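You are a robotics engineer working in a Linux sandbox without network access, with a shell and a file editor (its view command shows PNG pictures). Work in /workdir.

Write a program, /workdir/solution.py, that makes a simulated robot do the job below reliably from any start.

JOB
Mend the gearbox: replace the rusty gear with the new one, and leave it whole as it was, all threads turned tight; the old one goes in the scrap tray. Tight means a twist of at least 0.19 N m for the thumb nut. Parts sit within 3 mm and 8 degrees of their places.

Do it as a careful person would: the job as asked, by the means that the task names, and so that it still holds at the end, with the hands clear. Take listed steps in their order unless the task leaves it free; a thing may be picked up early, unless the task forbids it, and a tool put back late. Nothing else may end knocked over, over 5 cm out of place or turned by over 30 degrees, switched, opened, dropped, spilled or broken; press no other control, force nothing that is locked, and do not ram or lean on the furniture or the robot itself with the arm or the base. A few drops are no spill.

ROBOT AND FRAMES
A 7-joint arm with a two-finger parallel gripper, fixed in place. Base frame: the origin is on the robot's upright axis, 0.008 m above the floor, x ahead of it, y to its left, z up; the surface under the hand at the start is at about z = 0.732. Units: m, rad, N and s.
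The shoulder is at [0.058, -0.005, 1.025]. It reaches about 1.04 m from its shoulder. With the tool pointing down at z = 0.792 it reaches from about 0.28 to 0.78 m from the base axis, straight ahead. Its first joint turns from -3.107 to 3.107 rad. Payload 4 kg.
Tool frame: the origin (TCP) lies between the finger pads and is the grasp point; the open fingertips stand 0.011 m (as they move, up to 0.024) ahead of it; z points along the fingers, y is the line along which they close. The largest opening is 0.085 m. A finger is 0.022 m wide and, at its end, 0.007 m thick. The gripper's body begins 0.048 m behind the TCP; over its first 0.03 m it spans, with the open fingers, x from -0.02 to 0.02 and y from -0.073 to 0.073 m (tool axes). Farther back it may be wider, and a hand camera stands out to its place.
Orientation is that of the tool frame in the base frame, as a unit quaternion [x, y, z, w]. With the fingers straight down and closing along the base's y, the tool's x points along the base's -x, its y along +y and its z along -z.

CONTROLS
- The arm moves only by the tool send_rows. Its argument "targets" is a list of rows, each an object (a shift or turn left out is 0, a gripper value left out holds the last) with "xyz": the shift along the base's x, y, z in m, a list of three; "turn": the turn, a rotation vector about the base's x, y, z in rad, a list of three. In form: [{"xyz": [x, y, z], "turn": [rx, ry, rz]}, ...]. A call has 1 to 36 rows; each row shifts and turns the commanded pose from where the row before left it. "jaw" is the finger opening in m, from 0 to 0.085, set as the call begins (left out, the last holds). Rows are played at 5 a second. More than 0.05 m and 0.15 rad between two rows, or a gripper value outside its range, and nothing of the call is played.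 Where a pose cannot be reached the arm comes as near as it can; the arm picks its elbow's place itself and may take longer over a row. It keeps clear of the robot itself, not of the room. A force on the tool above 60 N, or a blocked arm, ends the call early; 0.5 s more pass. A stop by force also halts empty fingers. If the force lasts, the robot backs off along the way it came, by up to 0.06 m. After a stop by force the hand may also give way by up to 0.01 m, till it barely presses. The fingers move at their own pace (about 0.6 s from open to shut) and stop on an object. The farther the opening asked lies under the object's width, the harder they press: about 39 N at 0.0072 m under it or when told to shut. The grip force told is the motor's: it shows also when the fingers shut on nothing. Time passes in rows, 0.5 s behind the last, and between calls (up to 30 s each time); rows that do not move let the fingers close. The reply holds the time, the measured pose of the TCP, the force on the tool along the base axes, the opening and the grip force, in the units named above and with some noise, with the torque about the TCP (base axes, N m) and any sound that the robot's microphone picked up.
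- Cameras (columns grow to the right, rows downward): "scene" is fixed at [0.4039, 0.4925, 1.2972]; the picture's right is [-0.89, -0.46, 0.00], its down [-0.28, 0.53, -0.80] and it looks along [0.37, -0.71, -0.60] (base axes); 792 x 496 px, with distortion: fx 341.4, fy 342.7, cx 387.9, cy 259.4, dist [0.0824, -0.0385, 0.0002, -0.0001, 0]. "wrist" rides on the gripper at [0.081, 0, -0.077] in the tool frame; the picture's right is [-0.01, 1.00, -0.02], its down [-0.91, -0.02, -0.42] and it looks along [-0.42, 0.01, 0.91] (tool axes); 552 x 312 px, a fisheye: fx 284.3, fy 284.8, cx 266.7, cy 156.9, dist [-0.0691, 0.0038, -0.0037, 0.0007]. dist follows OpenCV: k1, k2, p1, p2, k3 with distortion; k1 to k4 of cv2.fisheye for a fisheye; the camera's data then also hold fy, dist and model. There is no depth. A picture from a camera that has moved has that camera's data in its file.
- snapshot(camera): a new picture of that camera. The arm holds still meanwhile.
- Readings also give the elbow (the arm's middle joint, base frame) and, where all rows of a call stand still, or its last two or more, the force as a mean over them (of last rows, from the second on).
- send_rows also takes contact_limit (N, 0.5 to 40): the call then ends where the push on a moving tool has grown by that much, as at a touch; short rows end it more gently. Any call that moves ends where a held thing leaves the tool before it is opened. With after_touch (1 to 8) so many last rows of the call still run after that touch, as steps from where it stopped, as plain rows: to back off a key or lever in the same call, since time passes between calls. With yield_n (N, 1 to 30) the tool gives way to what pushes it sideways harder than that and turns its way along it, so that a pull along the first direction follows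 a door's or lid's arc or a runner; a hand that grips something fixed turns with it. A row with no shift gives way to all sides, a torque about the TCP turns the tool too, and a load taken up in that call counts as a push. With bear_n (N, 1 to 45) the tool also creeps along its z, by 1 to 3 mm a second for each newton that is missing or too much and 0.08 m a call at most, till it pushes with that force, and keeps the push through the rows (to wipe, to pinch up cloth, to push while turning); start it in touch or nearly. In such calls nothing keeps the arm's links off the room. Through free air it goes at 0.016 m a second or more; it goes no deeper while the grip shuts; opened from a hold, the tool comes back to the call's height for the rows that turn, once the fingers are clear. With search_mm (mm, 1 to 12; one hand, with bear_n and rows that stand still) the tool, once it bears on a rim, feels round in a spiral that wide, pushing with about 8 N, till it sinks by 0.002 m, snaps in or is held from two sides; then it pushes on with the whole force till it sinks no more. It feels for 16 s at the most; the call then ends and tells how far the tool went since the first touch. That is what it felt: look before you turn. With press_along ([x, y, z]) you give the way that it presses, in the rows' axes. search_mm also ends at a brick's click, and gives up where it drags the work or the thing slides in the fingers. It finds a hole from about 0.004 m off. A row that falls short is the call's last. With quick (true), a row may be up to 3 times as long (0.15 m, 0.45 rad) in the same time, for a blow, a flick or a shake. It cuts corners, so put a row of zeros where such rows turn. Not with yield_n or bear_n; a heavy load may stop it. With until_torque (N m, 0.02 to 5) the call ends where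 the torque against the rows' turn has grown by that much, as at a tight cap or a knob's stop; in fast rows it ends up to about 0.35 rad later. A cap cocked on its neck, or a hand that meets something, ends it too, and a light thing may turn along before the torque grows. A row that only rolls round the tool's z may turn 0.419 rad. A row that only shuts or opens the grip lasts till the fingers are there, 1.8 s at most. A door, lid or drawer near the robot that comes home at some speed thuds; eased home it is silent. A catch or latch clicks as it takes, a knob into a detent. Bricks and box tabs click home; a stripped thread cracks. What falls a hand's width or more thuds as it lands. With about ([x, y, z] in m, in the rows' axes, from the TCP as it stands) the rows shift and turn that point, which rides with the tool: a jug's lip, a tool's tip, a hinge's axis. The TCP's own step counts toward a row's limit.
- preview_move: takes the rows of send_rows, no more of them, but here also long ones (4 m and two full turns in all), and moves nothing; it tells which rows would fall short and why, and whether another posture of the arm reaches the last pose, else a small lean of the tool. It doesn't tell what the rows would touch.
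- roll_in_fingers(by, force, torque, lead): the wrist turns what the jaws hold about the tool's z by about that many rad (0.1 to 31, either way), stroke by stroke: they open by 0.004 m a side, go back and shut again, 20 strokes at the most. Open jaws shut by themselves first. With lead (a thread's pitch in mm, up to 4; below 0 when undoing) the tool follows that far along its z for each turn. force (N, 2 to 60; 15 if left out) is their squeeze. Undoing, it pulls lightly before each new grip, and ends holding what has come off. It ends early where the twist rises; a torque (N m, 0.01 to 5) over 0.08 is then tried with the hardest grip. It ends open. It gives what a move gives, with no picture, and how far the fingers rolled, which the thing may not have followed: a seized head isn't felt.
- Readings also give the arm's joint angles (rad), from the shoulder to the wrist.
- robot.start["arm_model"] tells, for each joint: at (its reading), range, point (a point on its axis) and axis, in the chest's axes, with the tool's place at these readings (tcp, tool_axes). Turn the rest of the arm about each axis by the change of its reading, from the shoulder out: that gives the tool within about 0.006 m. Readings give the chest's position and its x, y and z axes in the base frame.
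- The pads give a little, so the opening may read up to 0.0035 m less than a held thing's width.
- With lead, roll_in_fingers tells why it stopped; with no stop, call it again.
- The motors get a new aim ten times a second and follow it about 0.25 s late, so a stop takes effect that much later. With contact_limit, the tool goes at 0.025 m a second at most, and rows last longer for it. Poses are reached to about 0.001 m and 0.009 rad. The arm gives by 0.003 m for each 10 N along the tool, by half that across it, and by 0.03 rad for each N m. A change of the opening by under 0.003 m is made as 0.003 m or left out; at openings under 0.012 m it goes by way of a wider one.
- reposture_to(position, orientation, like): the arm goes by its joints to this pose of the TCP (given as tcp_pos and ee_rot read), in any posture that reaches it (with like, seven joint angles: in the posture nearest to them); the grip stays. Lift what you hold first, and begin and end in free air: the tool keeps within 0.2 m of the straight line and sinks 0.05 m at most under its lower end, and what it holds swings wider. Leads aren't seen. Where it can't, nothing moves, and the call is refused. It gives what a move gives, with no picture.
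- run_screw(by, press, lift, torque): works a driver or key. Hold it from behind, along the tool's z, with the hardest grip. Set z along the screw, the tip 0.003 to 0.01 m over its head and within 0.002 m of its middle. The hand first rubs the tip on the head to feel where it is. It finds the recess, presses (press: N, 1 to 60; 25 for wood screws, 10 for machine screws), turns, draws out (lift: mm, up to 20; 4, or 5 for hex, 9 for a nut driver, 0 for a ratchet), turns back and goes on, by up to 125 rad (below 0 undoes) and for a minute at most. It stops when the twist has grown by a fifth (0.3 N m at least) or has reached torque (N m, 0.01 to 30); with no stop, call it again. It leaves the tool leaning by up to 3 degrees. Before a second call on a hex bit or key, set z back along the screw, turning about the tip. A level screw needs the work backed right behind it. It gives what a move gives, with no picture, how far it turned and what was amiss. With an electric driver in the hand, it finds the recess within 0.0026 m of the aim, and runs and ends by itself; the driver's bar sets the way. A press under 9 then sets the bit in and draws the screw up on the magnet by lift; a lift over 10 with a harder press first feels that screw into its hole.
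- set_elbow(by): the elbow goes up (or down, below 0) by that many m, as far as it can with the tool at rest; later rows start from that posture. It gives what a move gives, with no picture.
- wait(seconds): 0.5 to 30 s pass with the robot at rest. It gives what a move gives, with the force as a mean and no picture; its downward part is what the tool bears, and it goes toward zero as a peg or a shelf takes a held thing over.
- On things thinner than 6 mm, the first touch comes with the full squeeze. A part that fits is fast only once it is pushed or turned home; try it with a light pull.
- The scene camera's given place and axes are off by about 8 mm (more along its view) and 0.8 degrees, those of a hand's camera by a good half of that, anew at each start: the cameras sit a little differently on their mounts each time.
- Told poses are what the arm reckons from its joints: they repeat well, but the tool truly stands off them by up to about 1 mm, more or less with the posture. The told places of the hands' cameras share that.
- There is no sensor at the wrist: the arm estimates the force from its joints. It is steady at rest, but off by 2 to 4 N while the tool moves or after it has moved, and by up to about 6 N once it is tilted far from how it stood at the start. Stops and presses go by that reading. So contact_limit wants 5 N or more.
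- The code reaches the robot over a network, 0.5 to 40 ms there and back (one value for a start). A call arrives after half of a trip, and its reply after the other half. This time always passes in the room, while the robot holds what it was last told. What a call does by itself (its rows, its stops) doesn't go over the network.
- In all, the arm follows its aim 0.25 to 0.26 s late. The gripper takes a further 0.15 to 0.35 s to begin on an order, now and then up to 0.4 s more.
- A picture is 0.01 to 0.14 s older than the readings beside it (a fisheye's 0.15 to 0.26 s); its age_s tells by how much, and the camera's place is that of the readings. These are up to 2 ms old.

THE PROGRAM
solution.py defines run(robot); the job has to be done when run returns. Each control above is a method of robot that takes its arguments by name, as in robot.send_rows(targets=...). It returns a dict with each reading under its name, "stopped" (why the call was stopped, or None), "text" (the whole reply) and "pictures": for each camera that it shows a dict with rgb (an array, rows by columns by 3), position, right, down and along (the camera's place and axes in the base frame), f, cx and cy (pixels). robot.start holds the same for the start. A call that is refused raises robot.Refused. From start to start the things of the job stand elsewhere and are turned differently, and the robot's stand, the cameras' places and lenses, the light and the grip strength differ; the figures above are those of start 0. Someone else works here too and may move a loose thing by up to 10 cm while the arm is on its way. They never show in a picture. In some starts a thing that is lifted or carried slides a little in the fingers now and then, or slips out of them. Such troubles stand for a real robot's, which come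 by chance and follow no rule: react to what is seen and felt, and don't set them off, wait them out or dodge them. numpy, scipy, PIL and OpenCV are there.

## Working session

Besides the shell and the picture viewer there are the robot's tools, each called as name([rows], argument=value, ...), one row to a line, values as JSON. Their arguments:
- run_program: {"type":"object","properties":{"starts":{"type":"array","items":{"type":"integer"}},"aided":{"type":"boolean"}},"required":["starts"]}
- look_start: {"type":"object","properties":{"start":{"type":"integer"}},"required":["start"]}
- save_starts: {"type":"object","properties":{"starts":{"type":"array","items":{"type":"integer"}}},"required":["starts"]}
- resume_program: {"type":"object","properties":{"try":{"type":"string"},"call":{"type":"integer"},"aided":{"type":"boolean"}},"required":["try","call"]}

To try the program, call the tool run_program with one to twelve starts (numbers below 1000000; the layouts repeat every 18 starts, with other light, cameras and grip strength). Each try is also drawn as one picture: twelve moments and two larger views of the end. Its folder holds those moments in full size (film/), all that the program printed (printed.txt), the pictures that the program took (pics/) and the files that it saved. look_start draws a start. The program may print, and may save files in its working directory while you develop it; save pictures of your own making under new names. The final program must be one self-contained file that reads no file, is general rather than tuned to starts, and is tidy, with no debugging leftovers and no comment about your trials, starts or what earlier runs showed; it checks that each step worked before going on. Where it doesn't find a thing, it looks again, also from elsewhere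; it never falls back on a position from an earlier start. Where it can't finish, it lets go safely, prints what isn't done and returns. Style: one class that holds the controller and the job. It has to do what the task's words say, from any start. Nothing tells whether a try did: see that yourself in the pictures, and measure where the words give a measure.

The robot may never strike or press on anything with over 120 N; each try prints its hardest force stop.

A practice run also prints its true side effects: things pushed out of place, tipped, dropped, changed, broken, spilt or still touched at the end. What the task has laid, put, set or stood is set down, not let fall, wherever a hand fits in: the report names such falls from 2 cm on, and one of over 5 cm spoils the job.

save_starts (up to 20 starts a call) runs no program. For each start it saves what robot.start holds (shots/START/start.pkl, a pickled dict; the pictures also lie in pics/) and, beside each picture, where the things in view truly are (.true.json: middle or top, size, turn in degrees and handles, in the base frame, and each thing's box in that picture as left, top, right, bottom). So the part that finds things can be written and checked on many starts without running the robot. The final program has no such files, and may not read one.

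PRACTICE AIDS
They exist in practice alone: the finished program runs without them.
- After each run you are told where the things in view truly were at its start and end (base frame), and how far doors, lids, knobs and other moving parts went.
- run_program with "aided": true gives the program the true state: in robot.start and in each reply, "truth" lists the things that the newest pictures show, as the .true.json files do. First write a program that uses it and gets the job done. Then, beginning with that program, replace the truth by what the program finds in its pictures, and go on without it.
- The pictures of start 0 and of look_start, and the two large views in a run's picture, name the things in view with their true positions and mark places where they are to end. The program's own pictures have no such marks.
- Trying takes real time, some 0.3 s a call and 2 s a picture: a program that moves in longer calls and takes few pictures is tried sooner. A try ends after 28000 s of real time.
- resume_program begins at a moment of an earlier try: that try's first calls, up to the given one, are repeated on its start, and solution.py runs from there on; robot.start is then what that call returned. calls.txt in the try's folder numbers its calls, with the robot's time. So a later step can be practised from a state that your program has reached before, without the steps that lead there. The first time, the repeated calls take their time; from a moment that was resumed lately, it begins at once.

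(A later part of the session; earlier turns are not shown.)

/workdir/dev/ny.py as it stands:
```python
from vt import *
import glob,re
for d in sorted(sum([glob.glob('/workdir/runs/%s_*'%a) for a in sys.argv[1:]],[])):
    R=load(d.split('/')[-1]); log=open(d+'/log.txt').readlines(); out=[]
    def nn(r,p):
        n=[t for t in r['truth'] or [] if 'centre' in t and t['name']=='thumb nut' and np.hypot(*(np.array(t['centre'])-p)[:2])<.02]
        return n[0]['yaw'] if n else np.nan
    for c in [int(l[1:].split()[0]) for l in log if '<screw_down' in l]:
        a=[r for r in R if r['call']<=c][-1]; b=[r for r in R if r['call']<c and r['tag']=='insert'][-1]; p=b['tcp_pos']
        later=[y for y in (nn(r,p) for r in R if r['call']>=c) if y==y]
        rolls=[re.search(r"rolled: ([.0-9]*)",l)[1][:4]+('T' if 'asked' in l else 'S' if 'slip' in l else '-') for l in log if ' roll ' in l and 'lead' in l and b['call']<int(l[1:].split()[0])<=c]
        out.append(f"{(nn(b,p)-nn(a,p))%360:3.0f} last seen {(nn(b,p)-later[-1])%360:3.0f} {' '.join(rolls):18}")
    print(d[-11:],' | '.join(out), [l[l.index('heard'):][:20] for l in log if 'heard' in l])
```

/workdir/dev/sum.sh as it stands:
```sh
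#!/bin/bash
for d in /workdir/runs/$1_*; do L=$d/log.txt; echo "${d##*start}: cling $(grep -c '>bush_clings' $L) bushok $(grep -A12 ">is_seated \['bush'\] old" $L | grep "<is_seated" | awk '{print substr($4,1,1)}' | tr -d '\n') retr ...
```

run_program(starts=[164,174,212,213,214,215,216,217,218,219,220,221], aided=true)

```text
start 164: the program ran to its end; ended at 1023 s after 352 calls; force stops 0; side effects: none; picture: runs/089_start164/film.png
truly, at the start (base frame, m): gear case middle [0.694, 0.112, 0.762], turned -61.0 degrees; gear middle [0.738, 0.36, 0.75], turned 97.0 degrees; drive pinion middle [0.667, 0.162, 0.771], turned -61.0 degrees; drive slider middle [0.726, 0.055, 0.759], turned -61.0 degrees; gear case cover middle [0.692, 0.116, 0.783], turned -61.0 degrees; thumb nut middle [0.631, 0.123, 0.785], turned -61.0 degrees; thumb nut middle [0.757, 0.101, 0.785], turned -61.0 degrees; scrap tray top [0.847, -0.072, 0.736], turned -121.0 degrees; scrap tray middle [0.847, -0.072, 0.744], turned -121.0 degrees
truly, at the end (base frame, m): gear case middle [0.694, 0.112, 0.762], turned -61.0 degrees; drive pinion middle [0.667, 0.161, 0.771], turned -59.0 degrees; drive slider middle [0.725, 0.055, 0.759], turned -61.0 degrees; slider wiper middle [0.726, 0.053, 0.766], turned -61.0 degrees; gear case cover middle [0.692, 0.116, 0.783], turned -62.0 degrees; thumb nut middle [0.631, 0.123, 0.785], turned 126.0 degrees; thumb nut middle [0.757, 0.101, 0.785], turned 140.0 degrees; rusty gear middle [0.834, -0.07, 0.745], turned -72.0 degrees; scrap tray top [0.847, -0.072, 0.736], turned -121.0 degrees; scrap tray middle [0.847, -0.072, 0.744], turned -121.0 degrees; gearbox leaflet middle [0.974, 0.269, 0.865], turned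 -75.0 degrees; gear board middle [0.703, 0.44, 0.74], turned -89.0 degrees
truly, parts that move: brown shipping carton back wall turns from 90 (shut) to 0 (open) degrees: 178 at the start, 178 to 178 on the way, 178 at the end; brown shipping carton back top flap turns from 90 (shut) to 0 (open) degrees: 0 at the start, 0 to 0 on the way, 0 at the end; brown shipping carton left wall turns from 90 (shut) to 0 (open) degrees: 2 at the start, 2 to 2 on the way, 2 at the end; brown shipping carton left bottom flap turns from 90 (shut) to 0 (open) degrees: 0 at the start, 0 to 0 on the way, 0 at the end; brown shipping carton left top flap turns from 90 (shut) to 0 (open) degrees: 0 at the start, 0 to 0 on the way, 0 at the end
The gearbox is mended.
sim 1022.6 real 2118 calls 352

start 174: the program ran to its end; ended at 994 s after 335 calls; force stops 0; side effects: none; picture: runs/089_start174/film.png
truly, at the start (base frame, m): gear case middle [0.669, 0.258, 0.763], turned -144.0 degrees; gear middle [0.703, 0.494, 0.75], turned -126.0 degrees; drive pinion middle [0.715, 0.292, 0.772], turned -144.0 degrees; drive slider middle [0.616, 0.22, 0.759], turned -144.0 degrees; slider wiper middle [0.614, 0.219, 0.766], turned -144.0 degrees; gear case cover middle [0.673, 0.261, 0.784], turned -144.0 degrees; thumb nut middle [0.672, 0.322, 0.786], turned -144.0 degrees; thumb nut middle [0.666, 0.194, 0.786], turned -144.0 degrees; scrap tray top [0.762, -0.015, 0.736], turned -41.0 degrees
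truly, at the end (base frame, m): gear case middle [0.669, 0.259, 0.763], turned -144.0 degrees; drive pinion middle [0.715, 0.292, 0.772], turned -144.0 degrees; drive slider middle [0.617, 0.221, 0.759], turned -144.0 degrees; slider wiper middle [0.615, 0.22, 0.766], turned -144.0 degrees; gear case cover middle [0.674, 0.262, 0.784], turned -144.0 degrees; thumb nut middle [0.672, 0.323, 0.786], turned 43.0 degrees; thumb nut middle [0.666, 0.195, 0.786], turned 44.0 degrees; rusty gear middle [0.763, -0.015, 0.745], turned -175.0 degrees; scrap tray top [0.762, -0.015, 0.736], turned -41.0 degrees; scrap tray middle [0.762, -0.015, 0.745], turned -41.0 degrees; gearbox leaflet middle [0.954, 0.291, 0.865], turned -78.0 degrees; gear board middle [0.655, 0.515, 0.741], turned -101.0 degrees
The gearbox is mended.
sim 993.7 real 2132 calls 335

start 212: the program ran to its end; ended at 1000 s after 381 calls; force stops 0; side effects: none; picture: runs/089_start212/film.png
truly, at the start (base frame, m): gear case middle [0.54, 0.076, 0.771], turned -155.0 degrees; gear middle [0.696, 0.326, 0.759], turned 111.0 degrees; drive pinion middle [0.592, 0.1, 0.78], turned -155.0 degrees; drive slider middle [0.481, 0.048, 0.768], turned -155.0 degrees; slider wiper middle [0.479, 0.048, 0.775], turned -155.0 degrees; gear case cover middle [0.545, 0.078, 0.792], turned -155.0 degrees; thumb nut middle [0.556, 0.138, 0.794], turned -155.0 degrees; thumb nut middle [0.525, 0.014, 0.794], turned -155.0 degrees; scrap tray top [0.689, -0.134, 0.745], turned -93.0 degrees; gear board middle [0.618, 0.388, 0.749], turned -91.0 degrees; gearbox leaflet middle [0.879, 0.127, 0.874], turned -83.0 degrees
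truly, at the end (base frame, m): gear case middle [0.54, 0.076, 0.771], turned -155.0 degrees; drive pinion middle [0.592, 0.099, 0.78], turned -154.0 degrees; drive slider middle [0.482, 0.049, 0.768], turned -155.0 degrees; slider wiper middle [0.48, 0.048, 0.775], turned -155.0 degrees; gear case cover middle [0.545, 0.078, 0.792], turned -155.0 degrees; thumb nut middle [0.556, 0.138, 0.794], turned 33.0 degrees; thumb nut middle [0.525, 0.013, 0.794], turned 32.0 degrees; rusty gear middle [0.692, -0.135, 0.754], turned 175.0 degrees; scrap tray top [0.689, -0.134, 0.745], turned -93.0 degrees; scrap tray middle [0.689, -0.134, 0.753], turned -93.0 degrees; gearbox leaflet middle [0.879, 0.127, 0.874], turned -83.0 degrees; gear board middle [0.618, 0.388, 0.749], turned -91.0 degrees
The gearbox is mended.
sim 1000.4 real 1982 calls 381

start 213: the program ran to its end; ended at 933 s after 330 calls; force stops 0; side effects: none; picture: runs/089_start213/film.png
truly, at the start (base frame, m): gear case middle [0.626, 0.031, 0.766], turned -107.0 degrees; gear middle [0.812, 0.276, 0.754], turned 117.0 degrees; drive pinion middle [0.643, 0.085, 0.775], turned -107.0 degrees; drive slider middle [0.608, -0.032, 0.763], turned -107.0 degrees; slider wiper middle [0.607, -0.034, 0.77], turned -107.0 degrees; gear case cover middle [0.628, 0.035, 0.787], turned -107.0 degrees; thumb nut middle [0.59, 0.083, 0.789], turned -107.0 degrees; thumb nut middle [0.663, -0.022, 0.789], turned -107.0 degrees; scrap tray top [0.731, -0.246, 0.74], turned -95.0 degrees; scrap tray middle [0.731, -0.246, 0.748], turned -95.0 degrees
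truly, at the end (base frame, m): gear case middle [0.626, 0.03, 0.766], turned -107.0 degrees; drive pinion middle [0.643, 0.085, 0.775], turned -106.0 degrees; drive slider middle [0.608, -0.031, 0.763], turned -107.0 degrees; slider wiper middle [0.607, -0.033, 0.77], turned -107.0 degrees; gear case cover middle [0.628, 0.035, 0.787], turned -107.0 degrees; thumb nut middle [0.59, 0.083, 0.789], turned 86.0 degrees; thumb nut middle [0.663, -0.022, 0.789], turned 83.0 degrees; rusty gear middle [0.728, -0.245, 0.749], turned -135.0 degrees; scrap tray top [0.731, -0.246, 0.74], turned -95.0 degrees; scrap tray middle [0.731, -0.246, 0.748], turned -95.0 degrees; gear board middle [0.786, 0.289, 0.744], turned -112.0 degrees; gearbox leaflet middle [1.023, 0.087, 0.868], turned -90.0 degrees
The gearbox is mended.
sim 932.9 real 1961 calls 330

start 214: the program ran to its end; ended at 782 s after 295 calls; force stops 0; side effects: none; picture: runs/089_start214/film.png
truly, at the start (base frame, m): gear case middle [0.686, 0.184, 0.767], turned -100.0 degrees; gear middle [0.706, 0.469, 0.75], turned -147.0 degrees; drive pinion middle [0.695, 0.24, 0.776], turned -100.0 degrees; drive slider middle [0.674, 0.12, 0.763], turned -100.0 degrees; gear case cover middle [0.686, 0.189, 0.788], turned -100.0 degrees; thumb nut middle [0.643, 0.232, 0.79], turned -100.0 degrees; thumb nut middle [0.728, 0.136, 0.79], turned -100.0 degrees; scrap tray top [0.668, -0.094, 0.74], turned -57.0 degrees; gear board middle [0.594, 0.452, 0.745], turned -68.0 degrees
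truly, at the end (base frame, m): gear case middle [0.685, 0.184, 0.767], turned -100.0 degrees; drive pinion middle [0.695, 0.241, 0.776], turned -98.0 degrees; drive slider middle [0.674, 0.121, 0.763], turned -100.0 degrees; slider wiper middle [0.674, 0.119, 0.77], turned -100.0 degrees; gear case cover middle [0.686, 0.19, 0.788], turned -100.0 degrees; thumb nut middle [0.643, 0.232, 0.79], turned 85.0 degrees; thumb nut middle [0.55, 0.15, 0.744], turned 118.0 degrees; rusty gear middle [0.669, -0.094, 0.749], turned -130.0 degrees; scrap tray top [0.668, -0.094, 0.74], turned -57.0 degrees; gear board middle [0.594, 0.452, 0.745], turned -68.0 degrees; gearbox leaflet middle [0.912, 0.261, 0.869], turned -82.0 degrees; scrap tray middle [0.668, -0.094, 0.749], turned -57.0 degrees
stopped: the first nut does not run down its thread. Not done: have the first nut on; have the second nut on
sim 781.9 real 1582 calls 295

start 215: the program ran to its end; ended at 962 s after 334 calls; force stops 0; side effects: none; picture: runs/089_start215/film.png
truly, at the start (base frame, m): gear case middle [0.69, 0.043, 0.779], turned -48.0 degrees; gear middle [0.755, 0.297, 0.766], turned 152.0 degrees; drive pinion middle [0.651, 0.085, 0.788], turned -48.0 degrees; drive slider middle [0.734, -0.005, 0.775], turned -48.0 degrees; gear case cover middle [0.686, 0.047, 0.8], turned -48.0 degrees; thumb nut middle [0.626, 0.039, 0.802], turned -48.0 degrees; thumb nut middle [0.754, 0.048, 0.802], turned -48.0 degrees; scrap tray top [0.741, -0.19, 0.752], turned -115.0 degrees
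truly, at the end (base frame, m): gear case middle [0.69, 0.044, 0.779], turned -48.0 degrees; drive pinion middle [0.651, 0.085, 0.788], turned -48.0 degrees; drive slider middle [0.733, -0.004, 0.775], turned -47.0 degrees; slider wiper middle [0.735, -0.006, 0.783], turned -47.0 degrees; gear case cover middle [0.686, 0.048, 0.8], turned -48.0 degrees; thumb nut middle [0.626, 0.039, 0.802], turned -35.0 degrees; thumb nut middle [0.754, 0.048, 0.802], turned 143.0 degrees; rusty gear middle [0.74, -0.189, 0.761], turned -64.0 degrees; scrap tray top [0.741, -0.19, 0.752], turned -115.0 degrees; scrap tray middle [0.741, -0.19, 0.761], turned -115.0 degrees; gearbox leaflet middle [0.996, 0.171, 0.881], turned -94.0 degrees; gear board middle [0.761, 0.379, 0.757], turned -91.0 degrees
The gearbox is mended.
sim 962.4 real 2072 calls 334

start 216: the program ran to its end; ended at 846 s after 300 calls; force stops 0; side effects: none; picture: runs/089_start216/film.png
truly, at the start (base frame, m): gear case middle [0.559, 0.04, 0.763], turned -94.0 degrees; gear middle [0.644, 0.304, 0.75], turned 126.0 degrees; drive pinion middle [0.563, 0.097, 0.772], turned -94.0 degrees; drive slider middle [0.554, -0.025, 0.76], turned -94.0 degrees; slider wiper middle [0.553, -0.027, 0.767], turned -94.0 degrees; gear case cover middle [0.559, 0.045, 0.784], turned -94.0 degrees; thumb nut middle [0.512, 0.084, 0.786], turned -94.0 degrees; thumb nut middle [0.605, -0.004, 0.786], turned -94.0 degrees; scrap tray top [0.555, -0.165, 0.736], turned -88.0 degrees; scrap tray middle [0.555, -0.165, 0.745], turned -88.0 degrees; green work t-shirt middle [0.672, -0.378, 0.792], its own corners (two of the hem, then the upper outer ends) [[0.709, -0.295, 0.739], [0.69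, -0.335, 0.739], [0.63, -0.302, 0.755], [0.647, -0.297, 0.739]], the middle of its top edge [0.664, -0.397, 0.834], 10% lying open; small laundry basket middle [0.668, -0.385, 0.777], turned -92.0 degrees
truly, at the end (base frame, m): gear case middle [0.558, 0.04, 0.763], turned -94.0 degrees; drive pinion middle [0.563, 0.097, 0.772], turned -94.0 degrees; drive slider middle [0.554, -0.025, 0.76], turned -95.0 degrees; slider wiper middle [0.554, -0.027, 0.767], turned -94.0 degrees; gear case cover middle [0.558, 0.044, 0.784], turned -94.0 degrees; thumb nut middle [0.512, 0.084, 0.786], turned 94.0 degrees; thumb nut middle [0.605, -0.004, 0.786], turned 97.0 degrees; rusty gear middle [0.555, -0.166, 0.745], turned -120.0 degrees; scrap tray top [0.555, -0.165, 0.736], turned -88.0 degrees; gearbox leaflet middle [0.817, 0.033, 0.865], turned -101.0 degrees; scrap tray middle [0.555, -0.165, 0.745], turned -88.0 degrees; green work t-shirt middle [0.672, -0.378, 0.792], its own corners (two of the hem, then the upper outer ends) [[0.709, -0.295, 0.739], [0.69, -0.335, 0.739], [0.63, -0.302, 0.755], [0.647, -0.297, 0.739]], the middle of its top edge [0.664, -0.397, 0.834], 10% lying open; small laundry basket middle [0.668, -0.385, 0.777], turned -92.0 degrees; gear board middle [0.56, 0.378, 0.741], turned -88.0 degrees
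The gearbox is mended.
sim 846.0 real 1776 calls 300

start 217: the program ran to its end; ended at 908 s after 318 calls; force stops 0; side effects: none; picture: runs/089_start217/film.png
truly, at the start (base frame, m): gear case middle [0.66, 0.058, 0.773], turned -150.0 degrees; gear middle [0.657, 0.329, 0.76], turned -141.0 degrees; drive pinion middle [0.71, 0.086, 0.782], turned -150.0 degrees; drive slider middle [0.604, 0.026, 0.769], turned -150.0 degrees; slider wiper middle [0.602, 0.025, 0.776], turned -150.0 degrees; gear case cover middle [0.664, 0.06, 0.794], turned -150.0 degrees; thumb nut middle [0.67, 0.121, 0.796], turned -150.0 degrees; thumb nut middle [0.65, -0.005, 0.796], turned -150.0 degrees; scrap tray top [0.705, -0.147, 0.746], turned -110.0 degrees; scrap tray middle [0.705, -0.147, 0.755], turned -110.0 degrees; gear board middle [0.667, 0.367, 0.751], turned -90.0 degrees; gearbox leaflet middle [0.933, 0.154, 0.875], turned -85.0 degrees
truly, at the end (base frame, m): gear case middle [0.66, 0.058, 0.773], turned -151.0 degrees; drive pinion middle [0.71, 0.086, 0.782], turned -150.0 degrees; drive slider middle [0.604, 0.026, 0.769], turned -151.0 degrees; slider wiper middle [0.602, 0.025, 0.776], turned -151.0 degrees; gear case cover middle [0.665, 0.061, 0.794], turned -151.0 degrees; thumb nut middle [0.67, 0.121, 0.796], turned 41.0 degrees; thumb nut middle [0.65, -0.005, 0.796], turned 46.0 degrees; rusty gear middle [0.706, -0.146, 0.755], turned -176.0 degrees; scrap tray top [0.705, -0.147, 0.746], turned -110.0 degrees; scrap tray middle [0.705, -0.147, 0.755], turned -110.0 degrees; gearbox leaflet middle [0.933, 0.154, 0.875], turned -85.0 degrees; green work t-shirt middle [0.748, -0.38, 0.802], its own corners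 (two of the hem, then the upper outer ends) [[0.788, -0.298, 0.749], [0.768, -0.337, 0.749], [0.708, -0.302, 0.765], [0.725, -0.297, 0.748]], the middle of its top edge [0.739, -0.398, 0.843], 10% lying open; gear board middle [0.667, 0.367, 0.751], turned -90.0 degrees; small laundry basket middle [0.744, -0.386, 0.787], turned -94.0 degrees
The gearbox is mended.
sim 908.4 real 1977 calls 318

start 218: the program ran to its end; ended at 929 s after 335 calls; force stops 0; side effects: none; picture: runs/089_start218/film.png
truly, at the start (base frame, m): gear case middle [0.694, 0.112, 0.762], turned -61.0 degrees; gear middle [0.738, 0.36, 0.75], turned 97.0 degrees; drive pinion middle [0.667, 0.162, 0.771], turned -61.0 degrees; drive slider middle [0.726, 0.055, 0.759], turned -61.0 degrees; gear case cover middle [0.692, 0.116, 0.783], turned -61.0 degrees; thumb nut middle [0.631, 0.123, 0.785], turned -61.0 degrees; thumb nut middle [0.757, 0.101, 0.785], turned -61.0 degrees; scrap tray top [0.847, -0.072, 0.736], turned -121.0 degrees
truly, at the end (base frame, m): gear case middle [0.694, 0.112, 0.762], turned -61.0 degrees; drive pinion middle [0.667, 0.161, 0.771], turned -61.0 degrees; drive slider middle [0.725, 0.055, 0.759], turned -61.0 degrees; slider wiper middle [0.726, 0.053, 0.766], turned -61.0 degrees; gear case cover middle [0.692, 0.117, 0.783], turned -61.0 degrees; thumb nut middle [0.631, 0.122, 0.785], turned 29.0 degrees; thumb nut middle [0.757, 0.101, 0.785], turned 122.0 degrees; rusty gear middle [0.835, -0.072, 0.745], turned -76.0 degrees; scrap tray top [0.847, -0.072, 0.736], turned -121.0 degrees; scrap tray middle [0.847, -0.072, 0.744], turned -121.0 degrees; gearbox leaflet middle [0.974, 0.269, 0.865], turned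 -75.0 degrees; gear board middle [0.703, 0.44, 0.74], turned -89.0 degrees
The gearbox is mended.
sim 929.4 real 1904 calls 335

start 219: the program ran to its end; ended at 966 s after 339 calls; force stops 0; side effects: none; picture: runs/089_start219/film.png
truly, at the start (base frame, m): gear case middle [0.706, 0.119, 0.768], turned -54.0 degrees; gear middle [0.665, 0.309, 0.756], turned 149.0 degrees; drive pinion middle [0.673, 0.165, 0.777], turned -54.0 degrees; drive slider middle [0.744, 0.066, 0.765], turned -54.0 degrees; gear case cover middle [0.703, 0.123, 0.789], turned -54.0 degrees; thumb nut middle [0.642, 0.123, 0.791], turned -54.0 degrees; thumb nut middle [0.77, 0.116, 0.791], turned -54.0 degrees; scrap tray top [0.757, -0.103, 0.742], turned -71.0 degrees; scrap tray middle [0.757, -0.103, 0.75], turned -71.0 degrees; green work t-shirt middle [0.839, -0.341, 0.797], its own corners (two of the hem, then the upper outer ends) [[0.862, -0.253, 0.744], [0.85, -0.295, 0.744], [0.785, -0.272, 0.761], [0.801, -0.264, 0.744]], the middle of its top edge [0.833, -0.36, 0.839], 10% lying open; small laundry basket middle [0.835, -0.348, 0.783], turned -83.0 degrees
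truly, at the end (base frame, m): gear case middle [0.706, 0.119, 0.768], turned -55.0 degrees; drive pinion middle [0.673, 0.165, 0.777], turned -54.0 degrees; drive slider middle [0.744, 0.066, 0.765], turned -55.0 degrees; slider wiper middle [0.745, 0.065, 0.772], turned -55.0 degrees; gear case cover middle [0.703, 0.124, 0.789], turned -55.0 degrees; thumb nut middle [0.642, 0.123, 0.791], turned 132.0 degrees; thumb nut middle [0.77, 0.115, 0.791], turned 157.0 degrees; rusty gear middle [0.758, -0.102, 0.751], turned -71.0 degrees; scrap tray top [0.757, -0.103, 0.742], turned -71.0 degrees; scrap tray middle [0.757, -0.103, 0.75], turned -71.0 degrees; gearbox leaflet middle [0.93, 0.162, 0.87], turned -88.0 degrees; gear board middle [0.655, 0.419, 0.746], turned -80.0 degrees
The gearbox is mended.
sim 966.2 real 1997 calls 339

start 220: the program ran to its end; ended at 912 s after 323 calls; force stops 0; side effects: none; picture: runs/089_start220/film.png
truly, at the start (base frame, m): gear case middle [0.471, 0.311, 0.772], turned -70.0 degrees; gear middle [0.52, 0.527, 0.759], turned 170.0 degrees; drive pinion middle [0.452, 0.365, 0.781], turned -70.0 degrees; drive slider middle [0.493, 0.25, 0.768], turned -70.0 degrees; gear case cover middle [0.469, 0.316, 0.793], turned -70.0 degrees; thumb nut middle [0.41, 0.332, 0.795], turned -70.0 degrees; thumb nut middle [0.532, 0.291, 0.795], turned -70.0 degrees; scrap tray top [0.636, 0.024, 0.745], turned -90.0 degrees; gear board middle [0.522, 0.583, 0.75], turned -93.0 degrees
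truly, at the end (base frame, m): gear case middle [0.471, 0.311, 0.772], turned -70.0 degrees; drive pinion middle [0.452, 0.364, 0.781], turned -70.0 degrees; drive slider middle [0.493, 0.25, 0.768], turned -70.0 degrees; slider wiper middle [0.494, 0.248, 0.776], turned -70.0 degrees; gear case cover middle [0.47, 0.316, 0.793], turned -70.0 degrees; thumb nut middle [0.41, 0.332, 0.795], turned 124.0 degrees; thumb nut middle [0.532, 0.29, 0.795], turned 120.0 degrees; rusty gear middle [0.637, 0.024, 0.754], turned -110.0 degrees; scrap tray top [0.636, 0.024, 0.745], turned -90.0 degrees; gearbox leaflet middle [0.822, 0.396, 0.874], turned -90.0 degrees; scrap tray middle [0.636, 0.024, 0.754], turned -90.0 degrees; gear board middle [0.522, 0.583, 0.75], turned -93.0 degrees
The gearbox is mended.
sim 912.0 real 1815 calls 323

start 221: the program ran to its end; ended at 916 s after 326 calls; force stops 0; side effects: none; picture: runs/089_start221/film.png
truly, at the start (base frame, m): gear case middle [0.629, 0.261, 0.772], turned -50.0 degrees; gear middle [0.685, 0.551, 0.76], turned -46.0 degrees; drive pinion middle [0.592, 0.304, 0.781], turned -50.0 degrees; drive slider middle [0.671, 0.211, 0.769], turned -50.0 degrees; gear case cover middle [0.626, 0.265, 0.793], turned -50.0 degrees; thumb nut middle [0.565, 0.259, 0.795], turned -50.0 degrees; thumb nut middle [0.693, 0.262, 0.795], turned -50.0 degrees; scrap tray top [0.724, -0.006, 0.746], turned -91.0 degrees; scrap tray middle [0.724, -0.006, 0.754], turned -91.0 degrees
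truly, at the end (base frame, m): gear case middle [0.629, 0.261, 0.772], turned -50.0 degrees; drive pinion middle [0.593, 0.304, 0.781], turned -50.0 degrees; drive slider middle [0.671, 0.211, 0.769], turned -49.0 degrees; slider wiper middle [0.672, 0.209, 0.776], turned -49.0 degrees; gear case cover middle [0.626, 0.265, 0.793], turned -50.0 degrees; thumb nut middle [0.565, 0.259, 0.795], turned 140.0 degrees; thumb nut middle [0.693, 0.262, 0.795], turned 140.0 degrees; rusty gear middle [0.724, -0.006, 0.755], turned -74.0 degrees; scrap tray top [0.724, -0.006, 0.746], turned -91.0 degrees; scrap tray middle [0.724, -0.006, 0.754], turned -91.0 degrees; gearbox leaflet middle [0.944, 0.333, 0.875], turned -91.0 degrees; gear board middle [0.672, 0.541, 0.75], turned -75.0 degrees
The gearbox is mended.
sim 915.9 real 1842 calls 326
```

```bash
cd /workdir && dev/sum.sh 089; grep -c '>put_back' runs/089_*/log.txt; grep '<bush_stays' runs/089_*/log.txt; (cd dev; python3 ny.py 089)
```

```text
164: cling 3 bushok T retry 2 hunt 2 notsq 1 search 2 mesh 1 liftF 0 seatF 0 tight T T 
174: cling 5 bushok T retry 1 hunt 0 notsq 1 search 0 mesh 0 liftF 3 seatF 0 tight T T 
212: cling 3 bushok T retry 3 hunt 0 notsq 3 search 0 mesh 0 liftF 1 seatF 0 tight T T 
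213: cling 4 bushok T retry 1 hunt 0 notsq 1 search 1 mesh 0 liftF 0 seatF 0 tight T T 
214: cling 1 bushok T retry 1 hunt 0 notsq 1 search 0 mesh 1 liftF 0 seatF 0 tight 
215: cling 3 bushok T retry 1 hunt 0 notsq 1 search 0 mesh 0 liftF 0 seatF 0 tight T T 
216: cling 1 bushok T retry 0 hunt 0 notsq 0 search 1 mesh 0 liftF 0 seatF 0 tight T T 
217: cling 6 bushok T retry 0 hunt 0 notsq 0 search 2 mesh 0 liftF 1 seatF 0 tight T T 
218: cling 1 bushok T retry 1 hunt 0 notsq 1 search 0 mesh 0 liftF 0 seatF 0 tight T T 
219: cling 3 bushok T retry 1 hunt 2 notsq 0 search 0 mesh 0 liftF 3 seatF 0 tight T T 
220: cling 1 bushok T retry 1 hunt 2 notsq 0 search 0 mesh 0 liftF 1 seatF 0 tight T T 
221: cling 1 bushok T retry 1 hunt 0 notsq 1 search 0 mesh 0 liftF 0 seatF 0 tight T T 
runs/089_start164/log.txt:0
runs/089_start174/log.txt:0
runs/089_start212/log.txt:0
runs/089_start213/log.txt:0
runs/089_start214/log.txt:0
runs/089_start215/log.txt:0
runs/089_start216/log.txt:0
runs/089_start217/log.txt:0
runs/089_start218/log.txt:0
runs/089_start219/log.txt:0
runs/089_start220/log.txt:0
runs/089_start221/log.txt:0
runs/089_start164/log.txt:[135 399]    <bush_stays True
runs/089_start174/log.txt:[150 457]    <bush_stays True
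runs/089_start212/log.txt:[137 388]    <bush_stays True
runs/089_start213/log.txt:[137 397]    <bush_stays True
runs/089_start214/log.txt:[130 386]    <bush_stays True
runs/089_start215/log.txt:[138 421]    <bush_stays True
runs/089_start216/log.txt:[131 373]    <bush_stays True
runs/089_start217/log.txt:[142 419]    <bush_stays True
runs/089_start218/log.txt:[132 399]    <bush_stays True
runs/089_start219/log.txt:[142 421]    <bush_stays True
runs/089_start220/log.txt:[132 371]    <bush_stays True
runs/089_start221/log.txt:[130 387]    <bush_stays True
89_start164  23 last seen  23 8.02T              |  22 last seen  22 7.95T              []
89_start174  28 last seen  28 12.8T              |  22 last seen  22 7.85T              []
89_start212  25 last seen  24 3.50T              |  23 last seen  23 4.32T              []
89_start213  24 last seen  24 8.30T              |  21 last seen  21 7.85T              []
89_start214  []
89_start215  23 last seen  23 8.02T              |  22 last seen  22 3.45T              []
89_start216  24 last seen  24 12.4T              |  23 last seen  23 8.20T              []
89_start217  24 last seen  24 7.85T              |  21 last seen  21 8.02T              []
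89_start218  25 last seen  25 3.33T              |  24 last seen  24 3.01T              []
89_start219  24 last seen  24 8.02T              |  24 last seen  24 3.47T              []
89_start220  23 last seen  23 7.92T              |  23 last seen  23 8.01T              []
89_start221  22 last seen  22 8.02T              |  22 last seen  22 3.45T              []
```

```bash
cd /workdir && grep -n "put_on \['first nut'\]\|put_on \['cover'\]\|put_on \['rod'\]\|put_on \['new gear'\]" runs/089_start214/log.txt; cat dev/lg.sh; grep 'height' runs/089_start214/log.txt
```

```text
382:[140 408] >put_on ['new gear'] 
454:[159 456] >put_on ['new gear'] 
526:[178 501] >put_on ['rod'] 
602:[195 541] >put_on ['cover'] 
661:[210 574] >put_on ['first nut'] 
#!/bin/bash
# lg.sh run from-call to-call : compact log
awk -v a=$2 -v b=$3 '{c=substr($1,2)+0} c>=a&&c<=b' /workdir/runs/$1/log.txt | grep -v "snap\|>hunt\|>locate\|>grip_on\|see_held\|>sight\|>held_sq" | sed 's/j3,7 [-0-9.]* [-0-9.]*//; s/tz [-0-9.]* //; s/000000000[0-9]*//; s/stopped: //; s/, /,/g; s/^\[\([0-9]*\) [0-9]*\]/\1/; s/  */ /g; s/contact_limit/cl/; s/aimerr/e/; s/ {}//' | awk '/ fit /{f=$0; next} {if(f!=""){print f; f=""} print}' | cut -c1-${4:-135}
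[225 605]   >nut_height ['first nut'] 
[226 605]    height 7.71
[230 618]   >nut_height ['first nut'] 
[231 618]    height 6.93
[235 631]   >nut_height ['first nut'] 
[236 631]    height 6.16
[240 644]   >nut_height ['first nut'] 
[241 644]    height 5.49
[245 656]   >nut_height ['first nut'] 
[246 656]    height 4.7
[250 669]   >nut_height ['first nut'] 
[251 669]    height 3.95
[255 682]   >nut_height ['first nut'] 
[256 682]    height 1.57
[260 694]   >nut_height ['first nut'] 
[261 694]    height 2.38
[265 708]   >nut_height ['first nut'] 
[266 708]    height 2.01
[270 720]   >nut_height ['first nut'] 
[271 720]    height 1.9
[275 732]   >nut_height ['first nut'] 
[276 732]    height 1.92
[280 745]   >nut_height ['first nut'] 
[281 745]    height 1.96
[285 758]   >nut_height ['first nut'] 
[286 758]    height 1.92
[290 771]   >nut_height ['first nut'] 
[291 771]    height 1.94
```

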